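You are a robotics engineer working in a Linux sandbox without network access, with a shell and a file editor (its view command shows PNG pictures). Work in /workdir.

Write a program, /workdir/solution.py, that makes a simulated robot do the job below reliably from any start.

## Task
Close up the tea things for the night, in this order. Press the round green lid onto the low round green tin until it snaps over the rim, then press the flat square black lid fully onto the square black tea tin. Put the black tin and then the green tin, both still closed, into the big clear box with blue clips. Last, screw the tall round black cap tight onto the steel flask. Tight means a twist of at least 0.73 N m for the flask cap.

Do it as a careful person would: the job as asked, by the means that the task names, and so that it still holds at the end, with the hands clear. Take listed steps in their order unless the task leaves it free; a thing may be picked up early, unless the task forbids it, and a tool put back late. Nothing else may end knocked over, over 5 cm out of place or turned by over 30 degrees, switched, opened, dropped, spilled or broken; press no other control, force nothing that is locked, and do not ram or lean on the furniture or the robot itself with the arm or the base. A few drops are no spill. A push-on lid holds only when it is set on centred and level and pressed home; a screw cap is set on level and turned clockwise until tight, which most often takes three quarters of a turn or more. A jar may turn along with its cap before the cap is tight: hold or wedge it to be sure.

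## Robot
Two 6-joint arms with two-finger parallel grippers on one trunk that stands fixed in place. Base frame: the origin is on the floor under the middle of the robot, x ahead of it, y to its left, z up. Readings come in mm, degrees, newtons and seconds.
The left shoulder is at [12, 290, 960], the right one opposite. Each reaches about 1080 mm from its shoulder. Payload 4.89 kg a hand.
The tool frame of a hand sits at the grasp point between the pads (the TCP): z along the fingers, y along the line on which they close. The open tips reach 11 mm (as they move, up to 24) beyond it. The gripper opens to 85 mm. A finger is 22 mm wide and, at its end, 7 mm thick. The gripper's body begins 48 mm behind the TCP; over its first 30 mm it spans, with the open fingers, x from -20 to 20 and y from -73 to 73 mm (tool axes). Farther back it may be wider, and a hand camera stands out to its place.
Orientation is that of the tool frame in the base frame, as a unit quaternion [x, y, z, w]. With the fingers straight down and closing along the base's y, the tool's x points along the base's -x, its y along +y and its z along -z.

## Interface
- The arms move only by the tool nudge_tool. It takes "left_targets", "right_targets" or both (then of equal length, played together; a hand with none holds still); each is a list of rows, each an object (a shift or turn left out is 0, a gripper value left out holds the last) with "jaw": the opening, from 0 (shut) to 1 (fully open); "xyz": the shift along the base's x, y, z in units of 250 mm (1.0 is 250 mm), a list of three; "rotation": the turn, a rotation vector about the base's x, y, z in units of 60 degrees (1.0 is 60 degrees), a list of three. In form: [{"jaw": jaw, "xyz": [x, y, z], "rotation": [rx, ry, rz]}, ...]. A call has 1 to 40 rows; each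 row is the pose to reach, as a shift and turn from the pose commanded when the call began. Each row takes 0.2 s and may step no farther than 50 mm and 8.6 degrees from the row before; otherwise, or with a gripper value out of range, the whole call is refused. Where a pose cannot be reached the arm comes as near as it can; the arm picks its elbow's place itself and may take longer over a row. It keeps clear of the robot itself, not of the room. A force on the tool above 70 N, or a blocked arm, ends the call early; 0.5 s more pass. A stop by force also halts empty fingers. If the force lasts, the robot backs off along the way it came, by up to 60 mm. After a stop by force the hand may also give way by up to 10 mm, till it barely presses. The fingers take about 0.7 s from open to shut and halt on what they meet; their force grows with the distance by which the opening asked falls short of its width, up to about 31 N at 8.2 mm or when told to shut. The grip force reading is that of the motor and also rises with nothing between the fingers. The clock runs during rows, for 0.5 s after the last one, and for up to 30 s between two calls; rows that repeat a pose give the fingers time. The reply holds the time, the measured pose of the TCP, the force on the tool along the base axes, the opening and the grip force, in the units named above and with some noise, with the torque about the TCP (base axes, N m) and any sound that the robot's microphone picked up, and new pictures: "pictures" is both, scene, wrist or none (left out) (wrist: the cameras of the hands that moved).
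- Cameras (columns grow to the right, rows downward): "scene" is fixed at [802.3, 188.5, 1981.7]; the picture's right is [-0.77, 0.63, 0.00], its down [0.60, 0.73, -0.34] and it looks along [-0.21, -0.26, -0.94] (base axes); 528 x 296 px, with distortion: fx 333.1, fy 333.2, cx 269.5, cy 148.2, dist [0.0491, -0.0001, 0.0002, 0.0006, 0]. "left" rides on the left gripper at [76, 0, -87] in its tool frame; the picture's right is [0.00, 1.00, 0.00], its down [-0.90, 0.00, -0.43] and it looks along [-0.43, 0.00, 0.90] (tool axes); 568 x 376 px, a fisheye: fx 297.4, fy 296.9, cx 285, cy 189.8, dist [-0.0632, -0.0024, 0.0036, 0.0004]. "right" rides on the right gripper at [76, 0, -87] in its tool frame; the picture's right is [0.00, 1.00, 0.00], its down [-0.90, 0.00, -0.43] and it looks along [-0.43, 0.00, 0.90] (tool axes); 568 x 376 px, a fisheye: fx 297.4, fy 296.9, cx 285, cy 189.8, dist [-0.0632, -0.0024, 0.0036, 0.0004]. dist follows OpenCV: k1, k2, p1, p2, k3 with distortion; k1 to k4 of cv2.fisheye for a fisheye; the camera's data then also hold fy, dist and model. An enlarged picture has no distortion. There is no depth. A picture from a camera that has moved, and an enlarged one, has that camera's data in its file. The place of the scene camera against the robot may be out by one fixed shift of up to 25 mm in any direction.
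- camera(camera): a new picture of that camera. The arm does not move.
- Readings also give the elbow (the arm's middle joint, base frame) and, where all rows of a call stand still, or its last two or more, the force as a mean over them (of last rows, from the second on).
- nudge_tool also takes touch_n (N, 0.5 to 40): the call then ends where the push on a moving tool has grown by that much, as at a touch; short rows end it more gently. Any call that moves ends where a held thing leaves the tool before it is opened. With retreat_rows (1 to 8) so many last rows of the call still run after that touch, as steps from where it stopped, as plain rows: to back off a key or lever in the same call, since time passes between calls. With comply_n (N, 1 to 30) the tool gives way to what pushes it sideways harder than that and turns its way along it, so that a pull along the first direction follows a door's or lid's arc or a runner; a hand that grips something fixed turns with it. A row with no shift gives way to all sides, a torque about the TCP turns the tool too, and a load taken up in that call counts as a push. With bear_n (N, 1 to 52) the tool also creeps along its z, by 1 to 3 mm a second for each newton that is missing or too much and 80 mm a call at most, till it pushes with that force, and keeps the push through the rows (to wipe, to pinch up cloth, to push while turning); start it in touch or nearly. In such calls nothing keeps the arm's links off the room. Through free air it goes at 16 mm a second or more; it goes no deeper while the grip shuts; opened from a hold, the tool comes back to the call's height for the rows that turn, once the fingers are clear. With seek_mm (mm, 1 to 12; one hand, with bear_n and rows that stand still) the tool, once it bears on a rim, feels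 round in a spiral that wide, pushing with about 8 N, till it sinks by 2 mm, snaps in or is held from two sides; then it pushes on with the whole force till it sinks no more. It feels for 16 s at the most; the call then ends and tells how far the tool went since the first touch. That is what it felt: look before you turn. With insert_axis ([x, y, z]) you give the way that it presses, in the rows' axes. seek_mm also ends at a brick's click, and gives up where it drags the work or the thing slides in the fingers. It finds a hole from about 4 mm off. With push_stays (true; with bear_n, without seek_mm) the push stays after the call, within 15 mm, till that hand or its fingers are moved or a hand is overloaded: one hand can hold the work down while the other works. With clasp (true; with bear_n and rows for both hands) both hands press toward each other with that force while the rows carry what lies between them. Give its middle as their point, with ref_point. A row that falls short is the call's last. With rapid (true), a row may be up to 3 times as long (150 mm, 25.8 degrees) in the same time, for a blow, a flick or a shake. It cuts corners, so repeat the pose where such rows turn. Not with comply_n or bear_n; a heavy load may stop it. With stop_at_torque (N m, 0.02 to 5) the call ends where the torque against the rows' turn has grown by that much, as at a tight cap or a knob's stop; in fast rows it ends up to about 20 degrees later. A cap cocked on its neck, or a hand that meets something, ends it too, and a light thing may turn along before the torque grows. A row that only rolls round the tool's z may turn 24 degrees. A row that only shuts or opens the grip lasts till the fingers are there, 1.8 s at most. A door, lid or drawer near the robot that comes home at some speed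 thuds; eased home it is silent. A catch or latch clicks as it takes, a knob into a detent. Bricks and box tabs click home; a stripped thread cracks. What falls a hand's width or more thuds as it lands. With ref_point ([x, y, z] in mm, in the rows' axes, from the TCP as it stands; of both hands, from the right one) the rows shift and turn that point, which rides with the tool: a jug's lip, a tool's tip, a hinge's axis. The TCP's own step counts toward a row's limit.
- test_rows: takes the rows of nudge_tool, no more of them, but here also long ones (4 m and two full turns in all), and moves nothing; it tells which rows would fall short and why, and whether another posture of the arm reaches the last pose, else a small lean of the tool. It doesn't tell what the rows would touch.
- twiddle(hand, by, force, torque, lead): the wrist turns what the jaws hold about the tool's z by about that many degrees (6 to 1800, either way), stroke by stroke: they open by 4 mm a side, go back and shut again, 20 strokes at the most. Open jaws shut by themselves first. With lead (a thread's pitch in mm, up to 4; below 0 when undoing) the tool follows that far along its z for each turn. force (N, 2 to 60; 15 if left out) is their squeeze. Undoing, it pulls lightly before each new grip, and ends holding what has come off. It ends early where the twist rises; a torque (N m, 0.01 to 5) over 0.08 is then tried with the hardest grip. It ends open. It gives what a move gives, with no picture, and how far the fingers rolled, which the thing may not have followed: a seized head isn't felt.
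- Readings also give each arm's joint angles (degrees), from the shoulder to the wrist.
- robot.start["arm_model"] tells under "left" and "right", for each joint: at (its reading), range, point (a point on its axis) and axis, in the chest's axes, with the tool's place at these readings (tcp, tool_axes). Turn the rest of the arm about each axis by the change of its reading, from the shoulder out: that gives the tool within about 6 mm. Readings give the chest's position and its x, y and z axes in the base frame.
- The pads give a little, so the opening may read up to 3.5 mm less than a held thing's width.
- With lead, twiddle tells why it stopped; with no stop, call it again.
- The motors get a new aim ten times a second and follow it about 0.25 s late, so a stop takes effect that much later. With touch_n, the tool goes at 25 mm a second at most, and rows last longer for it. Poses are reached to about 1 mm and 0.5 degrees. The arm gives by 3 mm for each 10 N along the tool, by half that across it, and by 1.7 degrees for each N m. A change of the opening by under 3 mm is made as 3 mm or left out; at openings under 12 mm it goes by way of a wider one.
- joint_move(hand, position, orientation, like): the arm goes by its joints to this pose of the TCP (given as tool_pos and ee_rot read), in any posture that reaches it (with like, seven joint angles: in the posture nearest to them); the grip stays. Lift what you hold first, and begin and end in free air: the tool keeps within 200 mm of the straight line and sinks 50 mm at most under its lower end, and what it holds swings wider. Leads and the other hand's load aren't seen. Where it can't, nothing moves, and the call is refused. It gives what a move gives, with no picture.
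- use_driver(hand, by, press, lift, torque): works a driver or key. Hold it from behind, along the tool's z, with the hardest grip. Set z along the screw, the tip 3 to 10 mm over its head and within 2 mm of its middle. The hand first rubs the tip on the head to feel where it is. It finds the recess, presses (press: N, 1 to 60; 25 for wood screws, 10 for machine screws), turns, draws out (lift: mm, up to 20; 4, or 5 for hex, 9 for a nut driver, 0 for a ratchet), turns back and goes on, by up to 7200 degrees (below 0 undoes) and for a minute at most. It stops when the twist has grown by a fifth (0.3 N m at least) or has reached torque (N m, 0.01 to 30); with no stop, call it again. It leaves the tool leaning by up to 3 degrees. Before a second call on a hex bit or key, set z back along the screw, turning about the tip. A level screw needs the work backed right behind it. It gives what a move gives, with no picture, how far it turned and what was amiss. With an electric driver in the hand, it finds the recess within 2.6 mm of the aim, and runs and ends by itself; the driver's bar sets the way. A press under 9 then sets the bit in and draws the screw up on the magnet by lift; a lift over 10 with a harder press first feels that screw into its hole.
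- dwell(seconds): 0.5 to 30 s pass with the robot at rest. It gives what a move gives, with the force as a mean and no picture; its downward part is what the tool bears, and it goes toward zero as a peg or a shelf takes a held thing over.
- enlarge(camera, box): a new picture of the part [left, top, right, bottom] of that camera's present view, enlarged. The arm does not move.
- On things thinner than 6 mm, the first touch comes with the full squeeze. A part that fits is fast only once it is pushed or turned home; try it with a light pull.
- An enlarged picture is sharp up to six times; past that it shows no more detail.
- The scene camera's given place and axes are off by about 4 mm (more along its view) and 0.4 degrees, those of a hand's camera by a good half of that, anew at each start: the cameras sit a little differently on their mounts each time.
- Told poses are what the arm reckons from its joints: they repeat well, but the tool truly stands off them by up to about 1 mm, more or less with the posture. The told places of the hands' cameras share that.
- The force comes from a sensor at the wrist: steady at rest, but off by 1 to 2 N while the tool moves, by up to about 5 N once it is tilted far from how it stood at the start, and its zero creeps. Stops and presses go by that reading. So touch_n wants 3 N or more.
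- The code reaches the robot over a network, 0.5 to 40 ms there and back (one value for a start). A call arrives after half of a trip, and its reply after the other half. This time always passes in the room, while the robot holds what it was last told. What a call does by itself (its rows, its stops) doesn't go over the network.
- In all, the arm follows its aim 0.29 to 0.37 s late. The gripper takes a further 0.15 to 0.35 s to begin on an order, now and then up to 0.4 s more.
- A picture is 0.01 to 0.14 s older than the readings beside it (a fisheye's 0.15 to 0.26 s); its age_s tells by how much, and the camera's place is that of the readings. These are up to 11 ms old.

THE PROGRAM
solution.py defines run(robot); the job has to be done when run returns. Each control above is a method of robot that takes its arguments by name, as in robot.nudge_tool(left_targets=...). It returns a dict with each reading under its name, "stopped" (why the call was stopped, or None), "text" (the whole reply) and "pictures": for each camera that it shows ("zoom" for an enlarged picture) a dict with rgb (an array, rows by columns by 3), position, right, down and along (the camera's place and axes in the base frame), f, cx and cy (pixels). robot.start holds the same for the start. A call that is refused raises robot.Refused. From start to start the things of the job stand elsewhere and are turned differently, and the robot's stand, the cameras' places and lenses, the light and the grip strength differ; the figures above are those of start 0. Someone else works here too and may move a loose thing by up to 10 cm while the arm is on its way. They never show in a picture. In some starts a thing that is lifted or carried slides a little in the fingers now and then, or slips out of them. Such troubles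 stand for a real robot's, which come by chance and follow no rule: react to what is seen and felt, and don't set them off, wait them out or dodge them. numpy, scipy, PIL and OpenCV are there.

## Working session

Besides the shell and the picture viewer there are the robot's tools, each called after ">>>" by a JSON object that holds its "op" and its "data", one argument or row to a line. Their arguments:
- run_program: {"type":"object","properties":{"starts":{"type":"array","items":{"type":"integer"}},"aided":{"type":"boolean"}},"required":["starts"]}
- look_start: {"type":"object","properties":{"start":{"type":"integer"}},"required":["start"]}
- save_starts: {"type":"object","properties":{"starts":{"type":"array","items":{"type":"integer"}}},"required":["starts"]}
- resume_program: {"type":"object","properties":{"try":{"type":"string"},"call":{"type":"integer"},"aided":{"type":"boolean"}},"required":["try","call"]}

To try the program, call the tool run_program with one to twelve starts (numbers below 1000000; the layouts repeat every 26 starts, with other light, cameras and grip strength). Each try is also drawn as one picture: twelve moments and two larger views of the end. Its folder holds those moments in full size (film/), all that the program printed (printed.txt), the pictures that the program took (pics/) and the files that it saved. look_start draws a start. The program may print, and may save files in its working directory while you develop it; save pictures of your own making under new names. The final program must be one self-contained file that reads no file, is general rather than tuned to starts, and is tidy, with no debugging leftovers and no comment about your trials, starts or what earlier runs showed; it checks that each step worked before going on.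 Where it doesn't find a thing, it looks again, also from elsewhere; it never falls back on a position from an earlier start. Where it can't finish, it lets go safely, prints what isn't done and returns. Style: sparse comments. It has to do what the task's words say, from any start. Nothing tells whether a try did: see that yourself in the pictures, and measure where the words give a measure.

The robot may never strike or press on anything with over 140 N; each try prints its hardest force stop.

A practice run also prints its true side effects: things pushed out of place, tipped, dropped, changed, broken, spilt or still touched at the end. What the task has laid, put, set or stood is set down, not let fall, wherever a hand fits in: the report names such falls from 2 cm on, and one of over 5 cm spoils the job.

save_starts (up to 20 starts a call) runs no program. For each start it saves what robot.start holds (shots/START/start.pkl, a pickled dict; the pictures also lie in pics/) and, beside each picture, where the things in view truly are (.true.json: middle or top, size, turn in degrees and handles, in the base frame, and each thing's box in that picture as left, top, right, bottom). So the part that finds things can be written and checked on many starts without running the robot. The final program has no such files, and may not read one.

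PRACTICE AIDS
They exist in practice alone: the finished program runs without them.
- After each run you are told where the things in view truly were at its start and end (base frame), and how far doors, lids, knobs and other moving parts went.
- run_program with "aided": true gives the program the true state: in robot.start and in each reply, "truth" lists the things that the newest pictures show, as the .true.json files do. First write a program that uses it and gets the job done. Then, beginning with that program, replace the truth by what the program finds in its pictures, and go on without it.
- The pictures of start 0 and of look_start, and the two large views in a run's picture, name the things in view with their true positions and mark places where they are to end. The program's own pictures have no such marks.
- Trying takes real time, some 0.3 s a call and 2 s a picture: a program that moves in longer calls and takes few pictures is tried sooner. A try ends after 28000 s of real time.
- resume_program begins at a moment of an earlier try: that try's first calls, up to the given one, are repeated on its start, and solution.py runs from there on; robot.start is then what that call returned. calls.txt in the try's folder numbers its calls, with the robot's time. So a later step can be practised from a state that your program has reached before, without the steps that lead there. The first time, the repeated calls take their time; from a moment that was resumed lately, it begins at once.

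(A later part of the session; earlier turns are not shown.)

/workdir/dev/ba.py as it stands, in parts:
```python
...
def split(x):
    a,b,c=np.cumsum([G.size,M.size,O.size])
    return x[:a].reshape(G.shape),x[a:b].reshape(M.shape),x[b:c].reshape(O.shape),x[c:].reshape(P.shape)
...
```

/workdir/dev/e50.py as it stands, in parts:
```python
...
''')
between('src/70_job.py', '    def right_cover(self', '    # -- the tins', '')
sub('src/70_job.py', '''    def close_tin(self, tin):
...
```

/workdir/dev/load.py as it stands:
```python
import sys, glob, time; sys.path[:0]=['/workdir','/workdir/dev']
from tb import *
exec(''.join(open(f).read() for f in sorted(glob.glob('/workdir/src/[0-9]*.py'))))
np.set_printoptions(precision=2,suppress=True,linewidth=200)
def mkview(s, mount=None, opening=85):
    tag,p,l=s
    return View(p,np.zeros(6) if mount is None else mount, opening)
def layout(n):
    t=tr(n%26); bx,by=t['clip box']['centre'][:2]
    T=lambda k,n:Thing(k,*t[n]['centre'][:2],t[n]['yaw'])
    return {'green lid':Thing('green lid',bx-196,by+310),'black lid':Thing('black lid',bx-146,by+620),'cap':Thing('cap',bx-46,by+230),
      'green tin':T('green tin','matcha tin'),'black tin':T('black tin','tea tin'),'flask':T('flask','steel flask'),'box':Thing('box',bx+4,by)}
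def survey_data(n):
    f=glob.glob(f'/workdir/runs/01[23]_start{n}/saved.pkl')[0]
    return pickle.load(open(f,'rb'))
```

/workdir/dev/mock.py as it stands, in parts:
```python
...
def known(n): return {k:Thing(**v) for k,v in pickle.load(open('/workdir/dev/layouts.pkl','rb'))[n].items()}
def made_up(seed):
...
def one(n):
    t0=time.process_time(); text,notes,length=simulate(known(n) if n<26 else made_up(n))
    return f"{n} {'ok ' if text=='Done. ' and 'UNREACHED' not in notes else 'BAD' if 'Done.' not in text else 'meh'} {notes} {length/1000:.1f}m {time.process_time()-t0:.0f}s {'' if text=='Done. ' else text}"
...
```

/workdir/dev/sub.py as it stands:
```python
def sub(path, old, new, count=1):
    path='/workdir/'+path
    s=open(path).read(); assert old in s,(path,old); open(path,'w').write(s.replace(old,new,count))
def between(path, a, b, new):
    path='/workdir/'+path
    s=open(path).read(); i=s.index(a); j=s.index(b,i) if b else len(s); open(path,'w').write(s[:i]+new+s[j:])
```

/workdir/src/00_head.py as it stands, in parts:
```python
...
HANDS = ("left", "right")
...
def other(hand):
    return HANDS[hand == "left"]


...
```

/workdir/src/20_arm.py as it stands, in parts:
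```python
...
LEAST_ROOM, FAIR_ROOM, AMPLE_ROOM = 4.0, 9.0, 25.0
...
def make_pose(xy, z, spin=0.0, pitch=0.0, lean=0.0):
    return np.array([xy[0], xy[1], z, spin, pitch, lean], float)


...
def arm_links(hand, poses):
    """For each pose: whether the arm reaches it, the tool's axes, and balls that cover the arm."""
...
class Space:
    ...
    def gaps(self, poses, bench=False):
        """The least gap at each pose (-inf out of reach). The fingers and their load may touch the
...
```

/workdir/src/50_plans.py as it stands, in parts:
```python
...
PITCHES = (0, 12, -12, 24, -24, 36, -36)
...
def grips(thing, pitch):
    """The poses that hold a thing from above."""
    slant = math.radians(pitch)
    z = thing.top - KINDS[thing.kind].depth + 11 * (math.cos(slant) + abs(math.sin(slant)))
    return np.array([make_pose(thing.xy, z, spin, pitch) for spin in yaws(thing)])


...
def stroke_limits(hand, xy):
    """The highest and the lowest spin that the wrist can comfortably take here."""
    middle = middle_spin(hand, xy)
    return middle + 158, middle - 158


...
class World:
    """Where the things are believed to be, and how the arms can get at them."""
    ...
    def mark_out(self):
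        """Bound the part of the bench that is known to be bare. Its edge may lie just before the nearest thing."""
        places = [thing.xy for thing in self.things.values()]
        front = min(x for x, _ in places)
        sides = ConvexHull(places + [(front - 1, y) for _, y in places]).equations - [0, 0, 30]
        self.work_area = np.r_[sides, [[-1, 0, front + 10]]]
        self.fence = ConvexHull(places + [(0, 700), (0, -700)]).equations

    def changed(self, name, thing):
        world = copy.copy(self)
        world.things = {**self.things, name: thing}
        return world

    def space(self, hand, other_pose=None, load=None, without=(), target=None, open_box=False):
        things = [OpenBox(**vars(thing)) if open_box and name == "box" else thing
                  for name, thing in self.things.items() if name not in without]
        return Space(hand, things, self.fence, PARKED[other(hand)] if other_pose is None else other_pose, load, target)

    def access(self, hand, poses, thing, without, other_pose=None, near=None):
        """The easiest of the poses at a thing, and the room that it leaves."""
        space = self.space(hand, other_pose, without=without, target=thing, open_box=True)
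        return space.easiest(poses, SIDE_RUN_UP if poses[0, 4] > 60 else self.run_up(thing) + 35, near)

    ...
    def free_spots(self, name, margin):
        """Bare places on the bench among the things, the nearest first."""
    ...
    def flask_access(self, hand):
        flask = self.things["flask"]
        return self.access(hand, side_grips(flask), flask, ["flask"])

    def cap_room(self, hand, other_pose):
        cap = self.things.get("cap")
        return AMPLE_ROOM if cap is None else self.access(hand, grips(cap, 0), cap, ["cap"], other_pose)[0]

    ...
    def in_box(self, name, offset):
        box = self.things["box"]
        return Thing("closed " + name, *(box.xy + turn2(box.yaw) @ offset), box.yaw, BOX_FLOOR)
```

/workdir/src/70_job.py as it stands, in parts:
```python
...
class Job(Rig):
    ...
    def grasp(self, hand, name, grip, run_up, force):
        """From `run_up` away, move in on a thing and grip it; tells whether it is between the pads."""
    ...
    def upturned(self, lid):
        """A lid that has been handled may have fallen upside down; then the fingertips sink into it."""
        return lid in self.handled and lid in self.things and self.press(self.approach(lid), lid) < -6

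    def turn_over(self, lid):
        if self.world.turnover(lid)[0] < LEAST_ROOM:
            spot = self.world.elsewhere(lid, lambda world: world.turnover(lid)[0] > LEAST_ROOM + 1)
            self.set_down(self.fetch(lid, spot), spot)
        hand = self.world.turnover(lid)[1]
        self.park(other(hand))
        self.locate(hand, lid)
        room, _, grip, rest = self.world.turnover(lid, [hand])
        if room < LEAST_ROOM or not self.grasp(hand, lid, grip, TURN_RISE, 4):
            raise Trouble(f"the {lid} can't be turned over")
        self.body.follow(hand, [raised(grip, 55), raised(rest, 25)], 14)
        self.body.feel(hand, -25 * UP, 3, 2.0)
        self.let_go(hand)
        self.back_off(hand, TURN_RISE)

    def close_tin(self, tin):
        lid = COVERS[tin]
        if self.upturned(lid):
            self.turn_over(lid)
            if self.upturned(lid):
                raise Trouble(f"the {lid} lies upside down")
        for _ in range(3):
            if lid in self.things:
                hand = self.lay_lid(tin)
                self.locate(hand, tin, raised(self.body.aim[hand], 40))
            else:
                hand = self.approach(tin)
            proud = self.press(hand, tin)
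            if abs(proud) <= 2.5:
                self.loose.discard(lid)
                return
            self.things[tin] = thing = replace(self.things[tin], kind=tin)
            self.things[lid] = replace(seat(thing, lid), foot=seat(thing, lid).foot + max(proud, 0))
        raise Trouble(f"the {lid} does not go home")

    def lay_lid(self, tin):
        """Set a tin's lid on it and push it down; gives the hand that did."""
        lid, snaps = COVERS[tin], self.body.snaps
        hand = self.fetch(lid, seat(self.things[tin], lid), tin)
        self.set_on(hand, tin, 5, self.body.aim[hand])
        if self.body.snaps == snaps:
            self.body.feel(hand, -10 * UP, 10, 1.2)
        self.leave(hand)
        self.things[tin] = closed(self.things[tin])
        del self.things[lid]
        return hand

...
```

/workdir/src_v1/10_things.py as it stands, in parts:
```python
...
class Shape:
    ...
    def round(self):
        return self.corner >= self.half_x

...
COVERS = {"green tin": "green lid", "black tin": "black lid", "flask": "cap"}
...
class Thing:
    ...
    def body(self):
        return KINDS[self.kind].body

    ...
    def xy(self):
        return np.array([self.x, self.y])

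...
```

```bash
cd /workdir/dev; cat > e51.py <<'EOF'
from sub import sub, between
sub('src/70_job.py', '''        lid = COVERS[tin]
        if self.upturned(lid):''', '''        lid, snaps = COVERS[tin], self.body.snaps
        if self.upturned(lid):''')
sub('src/70_job.py', 'if abs(proud) <= 2.5:', 'if abs(proud) <= (6 if self.body.snaps > snaps else 3):')
sub('src/70_job.py', 'if room < LEAST_ROOM or not self.grasp(hand, lid', 'if room < LEAST_ROOM - 2 or not self.grasp(hand, lid')
EOF
python e51.py; cat mock.py; nproc; export OMP_NUM_THREADS=1; time python mock.py 260,313,271,292,307,299,360,371,385,414,341,283,288,412 2>&1 | cut -c1-260
```

```text
"""Kinematic stand-in with perfect sight: runs the real planning code on made-up layouts."""
import load
from load import *
import io, contextlib
G=load.__dict__
S=pickle.load(open("/workdir/runs/005_start13/saved.pkl","rb")); FLOOR=Floor([mkview(s,np.array([-0.02,-0.09,0,-1.75,0.45,0])) for s in S[:2]],layout(13)["box"])
class Sim:
    def __init__(s,L):
        s.true={k:replace(t,yaw=0.0) if t.body.round else t for k,t in L.items()}; s.held={}; s.turned=0; s.length=0; s.notes=[]; s.least=99
        s.pose={'left':make_pose((347.5,171.6),1339.7),'right':make_pose((349.4,-168.6),1283.6)}; s.width={h:85.0 for h in HANDS}
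SIM=None
class MBody(Body):
    def __init__(s,robot):
        s.snaps=0; s.readings={f'{h}_moment':[0,0,0] for h in HANDS}; s.aim={h:SIM.pose[h].copy() for h in HANDS}
    def pose(s,h): return unwound(h,SIM.pose[h])
    def width(s,h): return SIM.width[h]
    def weight(s,h): return 4.0 if h in SIM.held and SIM.held[h].thing(SIM.pose[h]).foot>BENCH+3 else 0.0
    def play(s,h,poses,jaw=None,**o):
        stopped=None; poses=np.array([unwound(h,p) for p in poses])
        if not arm_links(h,poses)[0].all(): SIM.notes.append(f'UNREACHED{np.round(poses[~arm_links(h,poses)[0]][0]).tolist()}')
        for p in poses:
            if 'touch_n' in o:
                under=None
                if h in SIM.held:
                    H=SIM.held[h]; t=H.thing(p); floor=BENCH
                    for n,v in SIM.true.items():
                        if n!=H.name and v.beside(t.xy)<0: floor=max(floor,BOX_FLOOR if n=='box' else seat(v,H.name).foot+1 if v.kind in COVERS else 0)
                    under=floor-t.foot
                elif SIM.width[h]<10:
                    tip=p[:3]+rotation(p).apply([11*np.sign(round(p[4])),0,SHUT_TIP]); under=max(v.top for v in SIM.true.values() if v.beside(tip[:2])<0)-tip[2]
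                if under is not None and under>0: SIM.pose[h]=raised(p,under); stopped='touch'; break
            if 'stop_at_torque' in o:
                SIM.turned+=4
                if SIM.turned>280: stopped='torque'; s.readings[f'{h}_moment']=[0,0,1.0]; break
            SIM.length+=leg_length(SIM.pose[h],p); SIM.pose[h]=p.copy()
        if jaw==0:
            near=[(np.linalg.norm(v.xy-SIM.pose[h][:2]),n) for n,v in SIM.true.items() if n!='box' and -25<v.top-SIM.pose[h][2]<130 and SIM.pose[h][2]-v.top<10]
            d,n=min(near,default=(99,None))
            if d<15:
                SIM.width[h]=2*SIM.true[n].body.half_y
                if not(n=='flask' and SIM.pose[h][4]<60): SIM.held[h]=Hold(n,SIM.true[n],SIM.pose[h])
                else: SIM.width[h]=75
            else: SIM.width[h]=0
        elif jaw==1:
            SIM.width[h]=85.0
            if h in SIM.held:
                H=SIM.held.pop(h); t=H.thing(SIM.pose[h]); t=replace(t,kind=SIM.true[H.name].kind); SIM.true[H.name]=t if t.foot>BENCH+2 else replace(t,foot=BENCH)
                for v,c in COVERS.items():
                    if c==H.name and np.linalg.norm(SIM.true[v].xy-t.xy)<5: del SIM.true[c]; SIM.true[v]=closed(SIM.true[v]); s.snaps+=1
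        s.aim[h]=s.pose(h) if stopped else poses[-1]
        return {'stopped':stopped,f'{h}_moment':s.readings[f'{h}_moment']}
class V: mount=np.ones(6)
def fit(views,kind,place,start,*a,**k): return np.array(start,float),1.0
G.update(Body=MBody,refine=lambda v,t,*a,**k:(t,1.0),fit_outline=fit,Floor=lambda *a:FLOOR)
Rig.look=lambda s,h,name=None:V()
Rig.recognise=lambda s,v,n:replace(SIM.true[n],kind=s.things[n].kind)
Rig.identify=lambda s,v,names:{n:SIM.true.get(n) for n in names}
_take=Job.take
def take(s,h,n,pitch,*a): SIM.notes.append(f'{n.replace(" ","")}:{h[0]}{pitch}'); return _take(s,h,n,pitch,*a)
Job.take=take
_mf=Job.move_flask
def mf(s,h,spot,*a): SIM.notes.append(f'flask:{h[0]}{np.linalg.norm(spot.xy-s.things["flask"].xy):.0f}'); return _mf(s,h,spot,*a)
Job.move_flask=mf
G['ATTEMPTS']=2
def simulate(L):
    global SIM
    SIM=Sim(L); out=io.StringIO()
    with contextlib.redirect_stdout(out):
        try: run(None)
        except Exception as e:
            import traceback; print('CRASH',traceback.format_exc()[-600:])
    return out.getvalue().replace('\n',' '),' '.join(SIM.notes),SIM.length
def known(n): return {k:Thing(**v) for k,v in pickle.load(open('/workdir/dev/layouts.pkl','rb'))[n].items()}
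def made_up(seed):
    r=np.random.default_rng(seed)
    b=np.array([r.choice([550,600,650,700,750,750,800,800,850]),r.choice([-350,-350,-300,-300,-300,-250,-250,-200])],float)
    L={'box':Thing('box',*b),'green lid':Thing('green lid',*(b+[-200,310])),'black lid':Thing('black lid',*(b+[-150,620])),'cap':Thing('cap',*(b+[-50,230]))}
    for k,lo,hi,xr,gap in (('green tin',(-310,210),(50,690),(360,860),90),('black tin',(-85,335),(270,770),(560,960),100),('flask',(-105,150),(345,545),(630,1025),110)):
        while True:
            p=b+r.uniform(lo,hi)
            if xr[0]<p[0]<xr[1] and all(np.linalg.norm(p-t.xy)>gap for t in L.values()) and L['box'].beside(p)>70: break
        L[k]=Thing(k,*p,r.uniform(-180,180))
    return L
def one(n):
    t0=time.process_time(); text,notes,length=simulate(known(n) if n<26 else made_up(n))
    return f"{n} {'ok ' if text=='Done. ' and 'UNREACHED' not in notes else 'BAD' if 'Done.' not in text else 'meh'} {notes} {length/1000:.1f}m {time.process_time()-t0:.0f}s {'' if text=='Done. ' else text}"
if __name__=='__main__':
    import multiprocessing as mp
    ns=range(int(sys.argv[1]),int(sys.argv[2])) if len(sys.argv)==3 else [int(a) for a in sys.argv[1].split(',')]
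    with mp.Pool(2) as pool:
        for line in pool.imap(one,ns): print(line,flush=True)
2
260 BAD greenlid:l0 flask:l237 blacklid:l24 blacktin:l24 blacktin:r36 flask:l0 flask:l0 flask:l0 flask:l0 flask:l0 flask:l0 flask:l0 flask:l0 34.5m 65s Trouble: the green tin can't be brought to its place. Trouble: the green tin can't be brought to its place. 
313 BAD greenlid:l0 flask:l6 flask:l6 flask:l6 flask:l6 flask:l6 flask:l6 flask:l6 flask:l6 22.0m 41s Trouble: the black lid can't be brought to its place. Trouble: the black lid can't be brought to its place. Not done: closing the black tin, putting the black
271 BAD greenlid:l0 blacklid:l24 blacktin:l36 greentin:l0 greentin:r0 25.2m 14s Trouble: there is no place where both hands get at the flask. Trouble: there is no place where both hands get at the flask. Not done: screwing the cap onto the flask, putting the f
292 BAD greenlid:l0 blacklid:l0 blacktin:l36 greentin:l0 greentin:r0 23.0m 14s Trouble: there is no place where both hands get at the flask. Trouble: there is no place where both hands get at the flask. Not done: screwing the cap onto the flask, putting the fl
307 BAD greenlid:l0 blacklid:l0 blacktin:r24 greentin:l0 greentin:r0 23.8m 12s Trouble: there is no place where both hands get at the flask. Trouble: there is no place where both hands get at the flask. Not done: screwing the cap onto the flask, putting the fl
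299 ok  greenlid:l0 flask:r92 blacklid:l12 blacktin:l12 blacktin:r12 greentin:r0 cap:l-12 flask:r0 cap:l0 flask:r92 32.1m 15s 
360 BAD greenlid:l0 blacklid:l0 blacktin:l24 greentin:l0 greentin:r0 23.4m 13s Trouble: there is no place where the cap is out of the way. Trouble: there is no place where the cap is out of the way. Not done: screwing the cap onto the flask, putting the flask 
371 BAD greenlid:l0 blacklid:l0 blacktin:l0 blacktin:r0 greentin:l0 greentin:r0 25.7m 21s Trouble: there is no place where the cap is out of the way. Trouble: there is no place where the cap is out of the way. Not done: screwing the cap onto the flask, putting
385 BAD greenlid:l0 blacklid:l0 blacktin:r12 greentin:l0 greentin:r0 23.1m 15s Trouble: there is no place where the cap is out of the way. Trouble: there is no place where the cap is out of the way. Not done: screwing the cap onto the flask, putting the flask 
414 BAD greenlid:l0 blacklid:l12 blacktin:l12 blacktin:r0 greentin:r-12 22.7m 10s Trouble: there is no place where the cap is out of the way. Trouble: there is no place where the cap is out of the way. Not done: screwing the cap onto the flask, putting the fla
341 BAD greenlid:l0 blacklid:l0 blacktin:l0 blacktin:r0 greentin:r0 cap:l0 flask:r303 UNREACHED[1010.0, 0.0, 1063.0, -7.0, 76.0, 0.0] cap:l0 flask:r303 flask:r303 33.9m 12s Trouble: the right arm has no clear way. Trouble: the right arm has no clear way. Not d
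283 ok  greenlid:l0 blacklid:l0 blacktin:l0 greentin:r0 flask:l214 cap:r0 flask:l214 22.8m 6s 
288 meh greenlid:l0 blacklid:l12 blacktin:l12 blacktin:l12 greentin:r0 flask:l126 cap:r0 flask:l126 29.1m 15s Trouble: the left arm has no clear way. Done. 
412 ok  greenlid:l0 flask:l196 blacklid:l24 blacktin:l24 blacktin:r12 greentin:l0 greentin:r0 flask:l72 cap:r0 flask:l264 30.2m 32s 
real	2m33.620s
user	4m44.455s
sys	0m1.431s
```

```bash
cd /workdir/dev; rm -f ../pics/a.png; python draw.py 260,313,271,292,307,360,371,385,414,341,12,18; cat draw.py | head -40
```

```text
from mock import *
def draw(L,title,extra=(),s=0.28):
    im=np.full((int(900*s),int(1300*s),3),255,np.uint8)
    P=lambda p:(int((750-p[1])*s),int((1150-p[0])*s))
    for x in range(300,1200,100): cv2.line(im,P((x,750)),P((x,-550)),(225,225,225) if x%500 else (170,170,170),1)
    for y in range(-500,800,100): cv2.line(im,P((250,y)),P((1150,y)),(225,225,225) if y else (170,170,170),1)
    col={'green lid':(120,220,120),'green tin':(0,130,0),'black lid':(160,160,160),'black tin':(0,0,0),'cap':(200,120,0),'flask':(0,0,230),'box':(230,200,170)}
    for n,t in L.items():
        cv2.fillPoly(im,[np.array([P(p) for p in t.hull()[:24]])],col[n])
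    for p in extra: cv2.circle(im,P(p),2,(255,0,255),-1)
    cv2.putText(im,str(title),(4,14),0,0.5,(0,0,0),1); cv2.rectangle(im,(0,0),(im.shape[1]-1,im.shape[0]-1),(0,0,0),1)
    return im
def sheet(ims,w=4):
    while len(ims)%w: ims.append(ims[0]*0)
    cv2.imwrite('/workdir/pics/a.png',np.vstack([np.hstack(ims[i:i+w]) for i in range(0,len(ims),w)]))
if __name__=='__main__':
    sheet([draw(known(n) if n<26 else made_up(n),n) for n in map(int,sys.argv[1].split(','))])
```

View /workdir/pics/a.png

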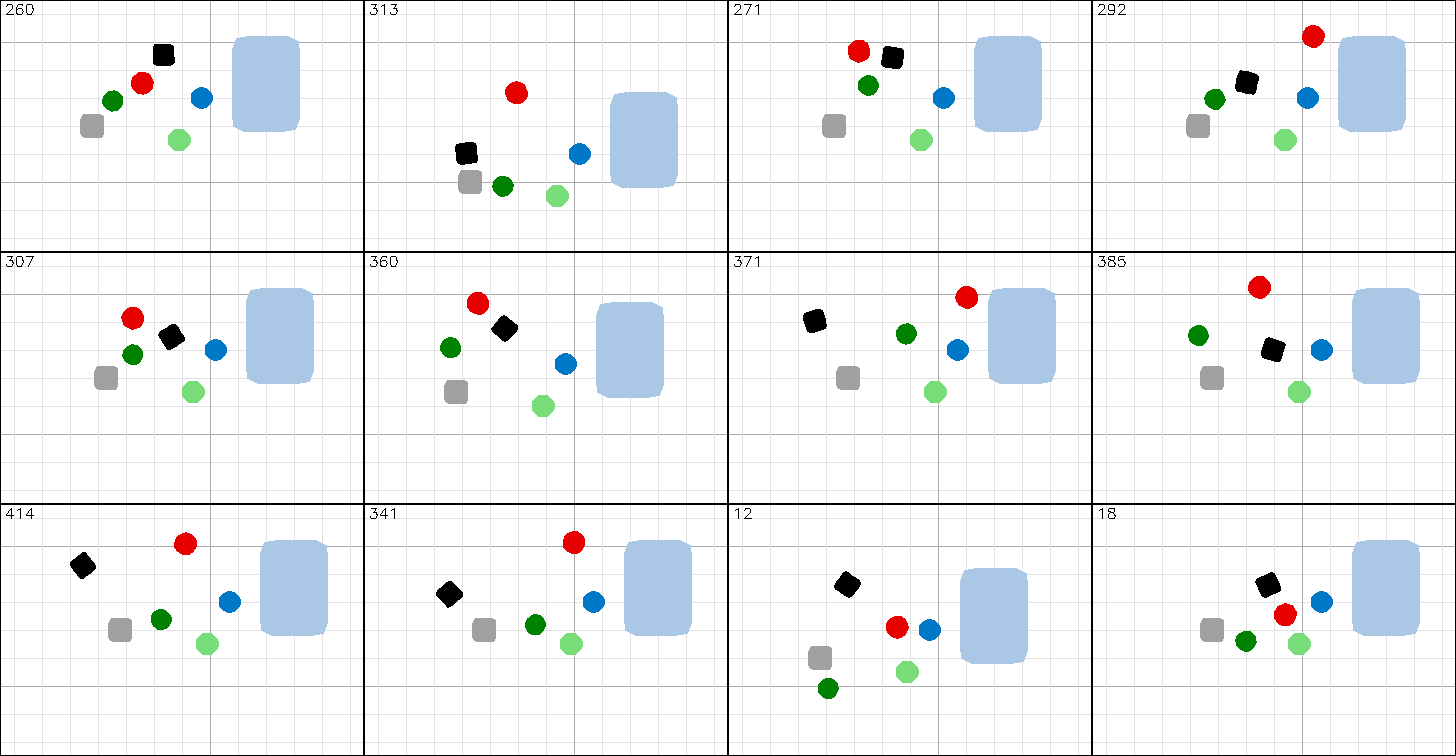

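```bash
cd /workdir; grep -H MOVED runs/*/trace.txt | sed 's/  */ /g; s/runs.//; s/.trace.txt//' | awk '$NF>25' | head -30; ls runs | wc -l; cd dev; python - <<'EOF'
import pickle
L=pickle.load(open('layouts.pkl','rb'))
for n in range(26):
    l=L[n]; print(n,' '.join(f"{k[:7]}({l[k]['x']:.0f},{l[k]['y']:.0f})" for k in ('box','flask','black tin','green tin')))
EOF
```

```text
021_start13: 314.1 #149 MOVED box 78
024_start1: 176.9 #67 MOVED green lid 36
024_start14: 197.9 #79 MOVED green lid 39
024_start4: 206.4 #84 MOVED green lid 33
94
0 box(800,-350) flask(939,-90) black t(753,196) green t(563,86)
1 box(700,-300) flask(837,8) black t(773,457) green t(516,189)
2 box(750,-300) flask(992,124) black t(734,266) green t(588,125)
3 box(750,-300) flask(994,52) black t(731,336) green t(497,200)
4 box(600,-300) flask(916,-68) black t(785,203) green t(568,69)
5 box(650,-350) flask(982,-71) black t(603,-2) green t(608,137)
6 box(800,-300) flask(898,214) black t(770,270) green t(504,119)
7 box(850,-250) flask(917,88) black t(777,102) green t(644,205)
8 box(800,-350) flask(928,-121) black t(944,92) green t(837,194)
9 box(600,-300) flask(885,27) black t(857,186) green t(590,214)
10 box(600,-300) flask(935,11) black t(603,217) green t(574,307)
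11 box(800,-250) flask(873,194) black t(881,481) green t(505,297)
12 box(750,-200) flask(710,145) black t(861,323) green t(491,392)
13 box(750,-250) flask(743,185) black t(811,297) green t(494,424)
14 box(700,-250) flask(643,230) black t(848,342) green t(434,247)
15 box(650,-350) flask(979,9) black t(659,338) green t(511,-132)
16 box(800,-300) flask(1005,234) black t(887,256) green t(787,94)
17 box(550,-350) flask(817,-177) black t(788,303) green t(369,146)
18 box(850,-300) flask(755,59) black t(861,120) green t(660,200)
19 box(650,-350) flask(983,-21) black t(629,108) green t(527,101)
20 box(802,-249) flask(967,195) black t(796,414) green t(721,120)
21 box(748,-300) flask(931,177) black t(793,414) green t(478,282)
22 box(748,-351) flask(1009,147) black t(814,99) green t(538,84)
23 box(748,-252) flask(967,-96) black t(772,480) green t(670,234)
24 box(751,-249) flask(778,138) black t(832,351) green t(646,252)
25 box(697,-294) flask(874,234) black t(814,381) green t(409,318)
```

```bash
cd /workdir/dev; cat > t30.py <<'EOF'
from mock import *
for n in map(int,sys.argv[1].split(',')):
    L=known(n) if n<26 else made_up(n)
    w=World(); w.things.update(L); w.mark_out()
    for k in ('green lid','black lid'): del w.things[k]
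    w.things['black tin']=w.in_box('black tin',np.array([-84,44.])); w.things['green tin']=w.in_box('green tin',np.array([10,-24.]))
    f=w.things['flask']; print(n,'flask',f.xy.round(),'cap',w.things['cap'].xy,'box',w.things['box'].xy,'spots',len(w.free_spots('flask',50)))
    for holder in HANDS:
        turner=other(holder); print(' ',holder,'home',round(w.flask_access(holder)[0],1))
        out=[]
        for spot in w.free_spots('flask',50):
            spins=np.linspace(*stroke_limits(turner,spot.xy),12)
            turning=np.array([make_pose(spot.xy,spot.foot+z,spin) for z in (290,372) for spin in spins])
            if not arm_links(turner,turning)[0].all(): continue
            st=w.changed('flask',spot); room,grip=st.flask_access(holder)
            out.append(f"({spot.x:.0f},{spot.y:.0f}):{room:.0f}/{w.space(turner,grip,without=['flask']).gaps(turning).min():.0f}/{st.cap_room(turner,grip):.0f}")
        print('    ',len(out),' '.join(out[:14]))
EOF
OMP_NUM_THREADS=1 python t30.py 271,292,307,360,371,385,414,341,18,7
```

```text
271 flask [967. 282.] cap [800. -20.] box [ 850. -250.] spots 220
  left home 20.8
     0 
  right home -inf
     88 (800,320):21/17/-73 (800,340):21/17/-72 (800,360):21/17/-78 (780,280):21/17/-63 (780,300):21/17/-66 (780,260):21/17/-55 (780,320):21/17/-68 (780,240):21/17/-55 (780,340):21/17/-73 (780,220):21/17/-61 (780,360):21/17/-70 (760,280):21/17/-58 (760,300):21/17/-60 (760,260):21/17/-49
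292 flask [1020.  -40.] cap [800. -20.] box [ 850. -250.] spots 179
  left home 20.8
     0 
  right home -15.8
     85 (740,120):21/17/-62 (720,80):21/17/-62 (760,160):21/17/-62 (720,100):21/17/-62 (740,140):21/17/-62 (700,60):21/17/-62 (720,120):21/17/-62 (760,180):21/17/-62 (700,80):21/17/-59 (740,160):21/17/-62 (680,40):21/17/-62 (700,100):21/17/-55 (720,140):21/17/-59 (760,200):21/17/-65
307 flask [914. 275.] cap [800. -20.] box [ 850. -250.] spots 180
  left home 20.8
     0 
  right home -inf
     86 (800,320):21/17/-73 (800,340):21/17/-72 (780,280):21/17/-63 (780,260):21/17/-55 (780,300):21/17/-66 (780,240):21/17/-55 (780,320):21/17/-68 (780,220):21/17/-61 (780,340):21/17/-73 (760,280):21/17/-58 (760,260):21/17/-49 (760,300):21/17/-60 (760,240):21/17/-60 (780,360):21/17/-70
360 flask [966. 343.] cap [750.  30.] box [ 800. -200.] spots 306
  left home 20.8
     4 (620,60):21/17/-13 (620,40):21/17/-31 (620,20):21/17/-50 (620,0):21/17/-62
  right home -inf
     163 (800,340):21/17/-68 (800,360):21/17/-70 (800,320):21/17/-70 (800,380):-inf/-78/-82 (800,400):-inf/-77/-72 (800,420):-inf/-75/-61 (780,340):21/17/-61 (780,360):21/17/-63 (780,320):21/17/-62 (780,380):21/17/-70 (780,300):21/17/-61 (800,440):-inf/-76/-56 (780,400):-inf/-76/-72 (780,280):21/17/-75
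371 flask [ 988. -103.] cap [800. -70.] box [ 850. -300.] spots 341
  left home 20.8
     1 (680,-20):21/17/-12
  right home 18.2
     120 (700,40):21/17/-52 (720,80):21/17/-60 (700,60):21/17/-48 (680,20):21/17/-55 (740,120):21/17/-60 (720,100):21/17/-60 (680,40):21/17/-37 (700,80):21/17/-59 (740,140):21/17/-55 (760,160):21/17/-76 (680,60):21/17/-30 (720,120):21/17/-60 (700,100):21/17/-60 (680,80):21/17/-49
385 flask [1024.  151.] cap [800. -70.] box [ 850. -300.] spots 284
  left home 20.8
     1 (680,-20):21/17/-12
  right home -inf
     92 (780,220):21/17/-68 (780,240):21/17/-74 (760,160):21/17/-76 (760,180):21/17/-75 (780,260):21/17/-77 (760,200):21/17/-59 (760,220):21/17/-62 (780,280):21/17/-81 (760,240):21/17/-65 (800,320):21/17/-89 (740,160):21/17/-66 (740,140):21/17/-55 (740,180):21/17/-68 (760,260):21/17/-75
414 flask [1008.   87.] cap [800. -70.] box [ 850. -300.] spots 378
  left home 20.8
     1 (680,-20):21/17/-12
  right home -10.9
     127 (760,160):21/17/-76 (780,220):21/17/-68 (760,180):21/17/-75 (740,120):21/17/-60 (760,200):21/17/-59 (740,140):21/17/-55 (780,240):21/17/-74 (740,160):21/17/-66 (760,220):21/17/-62 (740,180):21/17/-68 (780,260):21/17/-77 (720,80):21/17/-60 (720,100):21/17/-60 (720,120):21/17/-60
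341 flask [1012.   -0.] cap [800. -70.] box [ 850. -300.] spots 312
  left home 20.8
     1 (680,-20):21/17/-12
  right home 20.8
     120 (740,120):21/17/-60 (760,160):21/17/-76 (720,80):21/17/-60 (740,140):21/17/-55 (720,100):21/17/-60 (760,180):21/17/-75 (700,40):21/17/-52 (740,160):21/17/-66 (720,120):21/17/-60 (700,60):21/17/-48 (780,220):21/17/-68 (760,200):21/17/-59 (700,80):21/17/-59 (720,140):21/17/-58
18 flask [755.  59.] cap [800. -70.] box [ 850. -300.] spots 125
  left home 20.8
     1 (680,-20):21/17/-12
  right home 20.8
     67 (720,80):21/17/-60 (720,100):21/17/-60 (700,60):21/17/-48 (700,40):21/17/-52 (700,80):21/17/-59 (740,120):21/17/-60 (700,100):21/17/-60 (720,120):21/17/-60 (680,60):21/17/-30 (680,40):21/17/-37 (680,80):21/17/-49 (700,120):21/17/-60 (740,140):21/17/-55 (680,20):21/17/-55
7 flask [917.  88.] cap [800. -20.] box [ 850. -250.] spots 157
  left home 20.8
     4 (660,20):21/17/-9 (660,0):21/17/-28 (660,-20):21/17/-46 (660,-40):21/17/-62
  right home 20.8
     100 (760,160):21/17/-62 (740,120):21/17/-62 (760,180):21/17/-62 (740,140):21/17/-62 (780,220):21/17/-61 (740,160):21/17/-62 (760,200):21/17/-65 (720,80):21/17/-62 (720,100):21/17/-62 (740,180):21/17/-62 (720,120):21/17/-62 (720,140):21/17/-59 (780,240):21/17/-55 (760,220):21/17/-65
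```

```bash
cd /workdir/dev; export OMP_NUM_THREADS=1; time python mock.py 0 26 2>&1 | cut -c1-200
```

```text
0 ok  greenlid:l0 blacklid:l0 blacktin:r24 greentin:r0 flask:l288 cap:r0 flask:l288 22.5m 7s 
1 ok  greenlid:l0 blacklid:l0 blacktin:l24 greentin:r0 flask:l223 cap:r0 flask:l223 23.7m 7s 
2 ok  greenlid:l0 blacklid:l0 blacktin:l24 greentin:r0 flask:l377 cap:r0 flask:l377 23.9m 5s 
3 ok  greenlid:l0 blacklid:l0 blacktin:l24 greentin:r0 flask:l374 cap:r0 flask:l374 24.4m 9s 
4 ok  greenlid:l0 blacklid:l0 blacktin:l0 greentin:r0 flask:l349 cap:r0 flask:l349 23.8m 8s 
5 ok  greenlid:l0 blacklid:l0 blacktin:r0 greentin:r0 flask:l335 cap:r0 flask:l335 21.9m 7s 
6 ok  greenlid:l0 blacklid:l0 blacktin:l36 greentin:r0 flask:l307 cap:r0 flask:l307 24.0m 9s 
7 ok  greenlid:l0 blacklid:l0 blacktin:r12 greentin:r0 cap:l0 flask:r180 cap:l0 flask:r180 24.5m 7s 
8 ok  greenlid:l0 blacklid:l24 blacktin:l24 blacktin:r0 greentin:r24 flask:l286 cap:r0 flask:l286 27.9m 15s 
9 ok  greenlid:l0 blacklid:l0 blacktin:l0 greentin:r0 flask:l290 cap:r0 flask:l290 23.3m 7s 
10 ok  greenlid:l0 blacklid:l0 blacktin:l0 greentin:r0 flask:l342 cap:r0 flask:l342 23.3m 6s 
11 ok  greenlid:l0 blacklid:l0 blacktin:l24 greentin:r0 flask:l286 cap:r0 flask:l286 24.5m 9s 
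12 ok  greenlid:l0 blacklid:l0 blacktin:l12 greentin:r24 flask:l138 cap:r0 flask:l138 23.6m 7s 
13 ok  greenlid:l0 blacklid:l0 blacktin:l12 greentin:r-24 flask:l177 cap:r0 flask:l177 24.2m 8s 
14 ok  greenlid:l0 blacklid:l0 blacktin:l12 greentin:r0 flask:l138 cap:r0 flask:l138 22.9m 9s 
15 ok  greenlid:r0 blacklid:l0 blacktin:l24 greentin:r0 flask:l319 cap:r0 flask:l319 24.6m 8s 
16 ok  greenlid:l0 blacklid:l0 blacktin:l36 greentin:r0 flask:l406 cap:r0 flask:l406 26.1m 5s 
17 ok  greenlid:l0 blacklid:l0 blacktin:l12 greentin:r0 flask:l137 cap:r0 flask:l137 23.4m 6s 
18 ok  greenlid:l0 blacklid:l0 blacktin:l0 blacktin:r36 greentin:r-12 cap:l-36 flask:r41 cap:l0 flask:r41 32.3m 10s 
19 ok  greenlid:l0 blacklid:l0 blacktin:r0 greentin:r0 flask:l326 cap:r0 flask:l326 21.8m 6s 
20 ok  greenlid:l0 blacklid:l0 blacktin:l24 greentin:r0 flask:l372 cap:r0 flask:l372 24.2m 5s 
21 ok  greenlid:l0 blacklid:l0 blacktin:l24 greentin:r0 flask:l322 cap:r0 flask:l322 24.0m 9s 
22 ok  greenlid:l0 blacklid:l0 blacktin:r24 greentin:r0 flask:l371 cap:r0 flask:l371 22.3m 5s 
23 ok  greenlid:l0 blacklid:l0 blacktin:l12 greentin:r-12 flask:l399 cap:r0 flask:l399 25.0m 6s 
24 ok  greenlid:l0 blacklid:l0 blacktin:l12 greentin:r-24 flask:l187 cap:r0 flask:l187 23.7m 7s 
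25 ok  greenlid:l0 blacklid:l0 blacktin:l12 greentin:r0 flask:l308 cap:r0 flask:l308 23.9m 8s 
real	1m40.334s
user	3m10.514s
sys	0m2.485s
```

```bash
cd /workdir/dev; cat > t31.py <<'EOF'
from mock import *
import mock
_relay=World.relay
def relay(w,name,goal,onto=None):
    r=_relay(w,name,goal,onto)
    if r is None:
        t=w.things[name]; err=sys.stderr
        print('norelay',name,t.xy.round(),goal.xy.round(),{k:v.xy.round().tolist() for k,v in w.things.items()},len(w.free_spots(name,45)),file=err)
        for h in HANDS:
            print(h,[ (p,round(float(np.clip(w.access(h,grips(t,p),t,[name])[0],-99,99))),round(float(np.clip(w.access(h,grips(goal,p),goal,[name,onto])[0],-99,99)))) for p in PITCHES],file=err)
        raise SystemExit
    return r
World.relay=relay
for n in map(int,sys.argv[1].split(',')):
    try: print(one(n))
    except SystemExit: pass
EOF
OMP_NUM_THREADS=1 python t31.py 313,260 2>&1 | cut -c1-400
```

```text
norelay black lid [500. 370.] [603. 384.] {'black lid': [500.0, 370.0], 'black tin': [603.0, 384.0], 'box': [650.0, -250.0], 'cap': [600.0, -20.0], 'flask': [819.0, 205.0], 'green tin': [485.0, 254.0]} 98
left [(0, -5, 25), (12, -1, 25), (-12, -12, 25), (24, -1, 25), (-24, -1, 23), (36, -15, 25), (-36, -10, 25)]
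right [(0, -99, -99), (12, -1, -99), (-12, -11, -99), (24, -1, -99), (-24, -1, -99), (36, -1, 25), (-36, -1, 25)]
norelay black lid [700. 420.] [954. 166.] {'black lid': [700.0, 420.0], 'black tin': [954.0, 166.0], 'box': [850.0, -200.0], 'cap': [800.0, 30.0], 'flask': [853.0, 242.0], 'green tin': [789.0, 347.0]} 34
left [(0, 25, -99), (12, 25, -99), (-12, 24, -99), (24, 25, -13), (-24, 25, -99), (36, 21, -12), (-36, 25, -99)]
right [(0, -99, -99), (12, -99, -99), (-12, -99, -99), (24, -99, -99), (-24, -99, -99), (36, -99, -99), (-36, -99, -99)]
```

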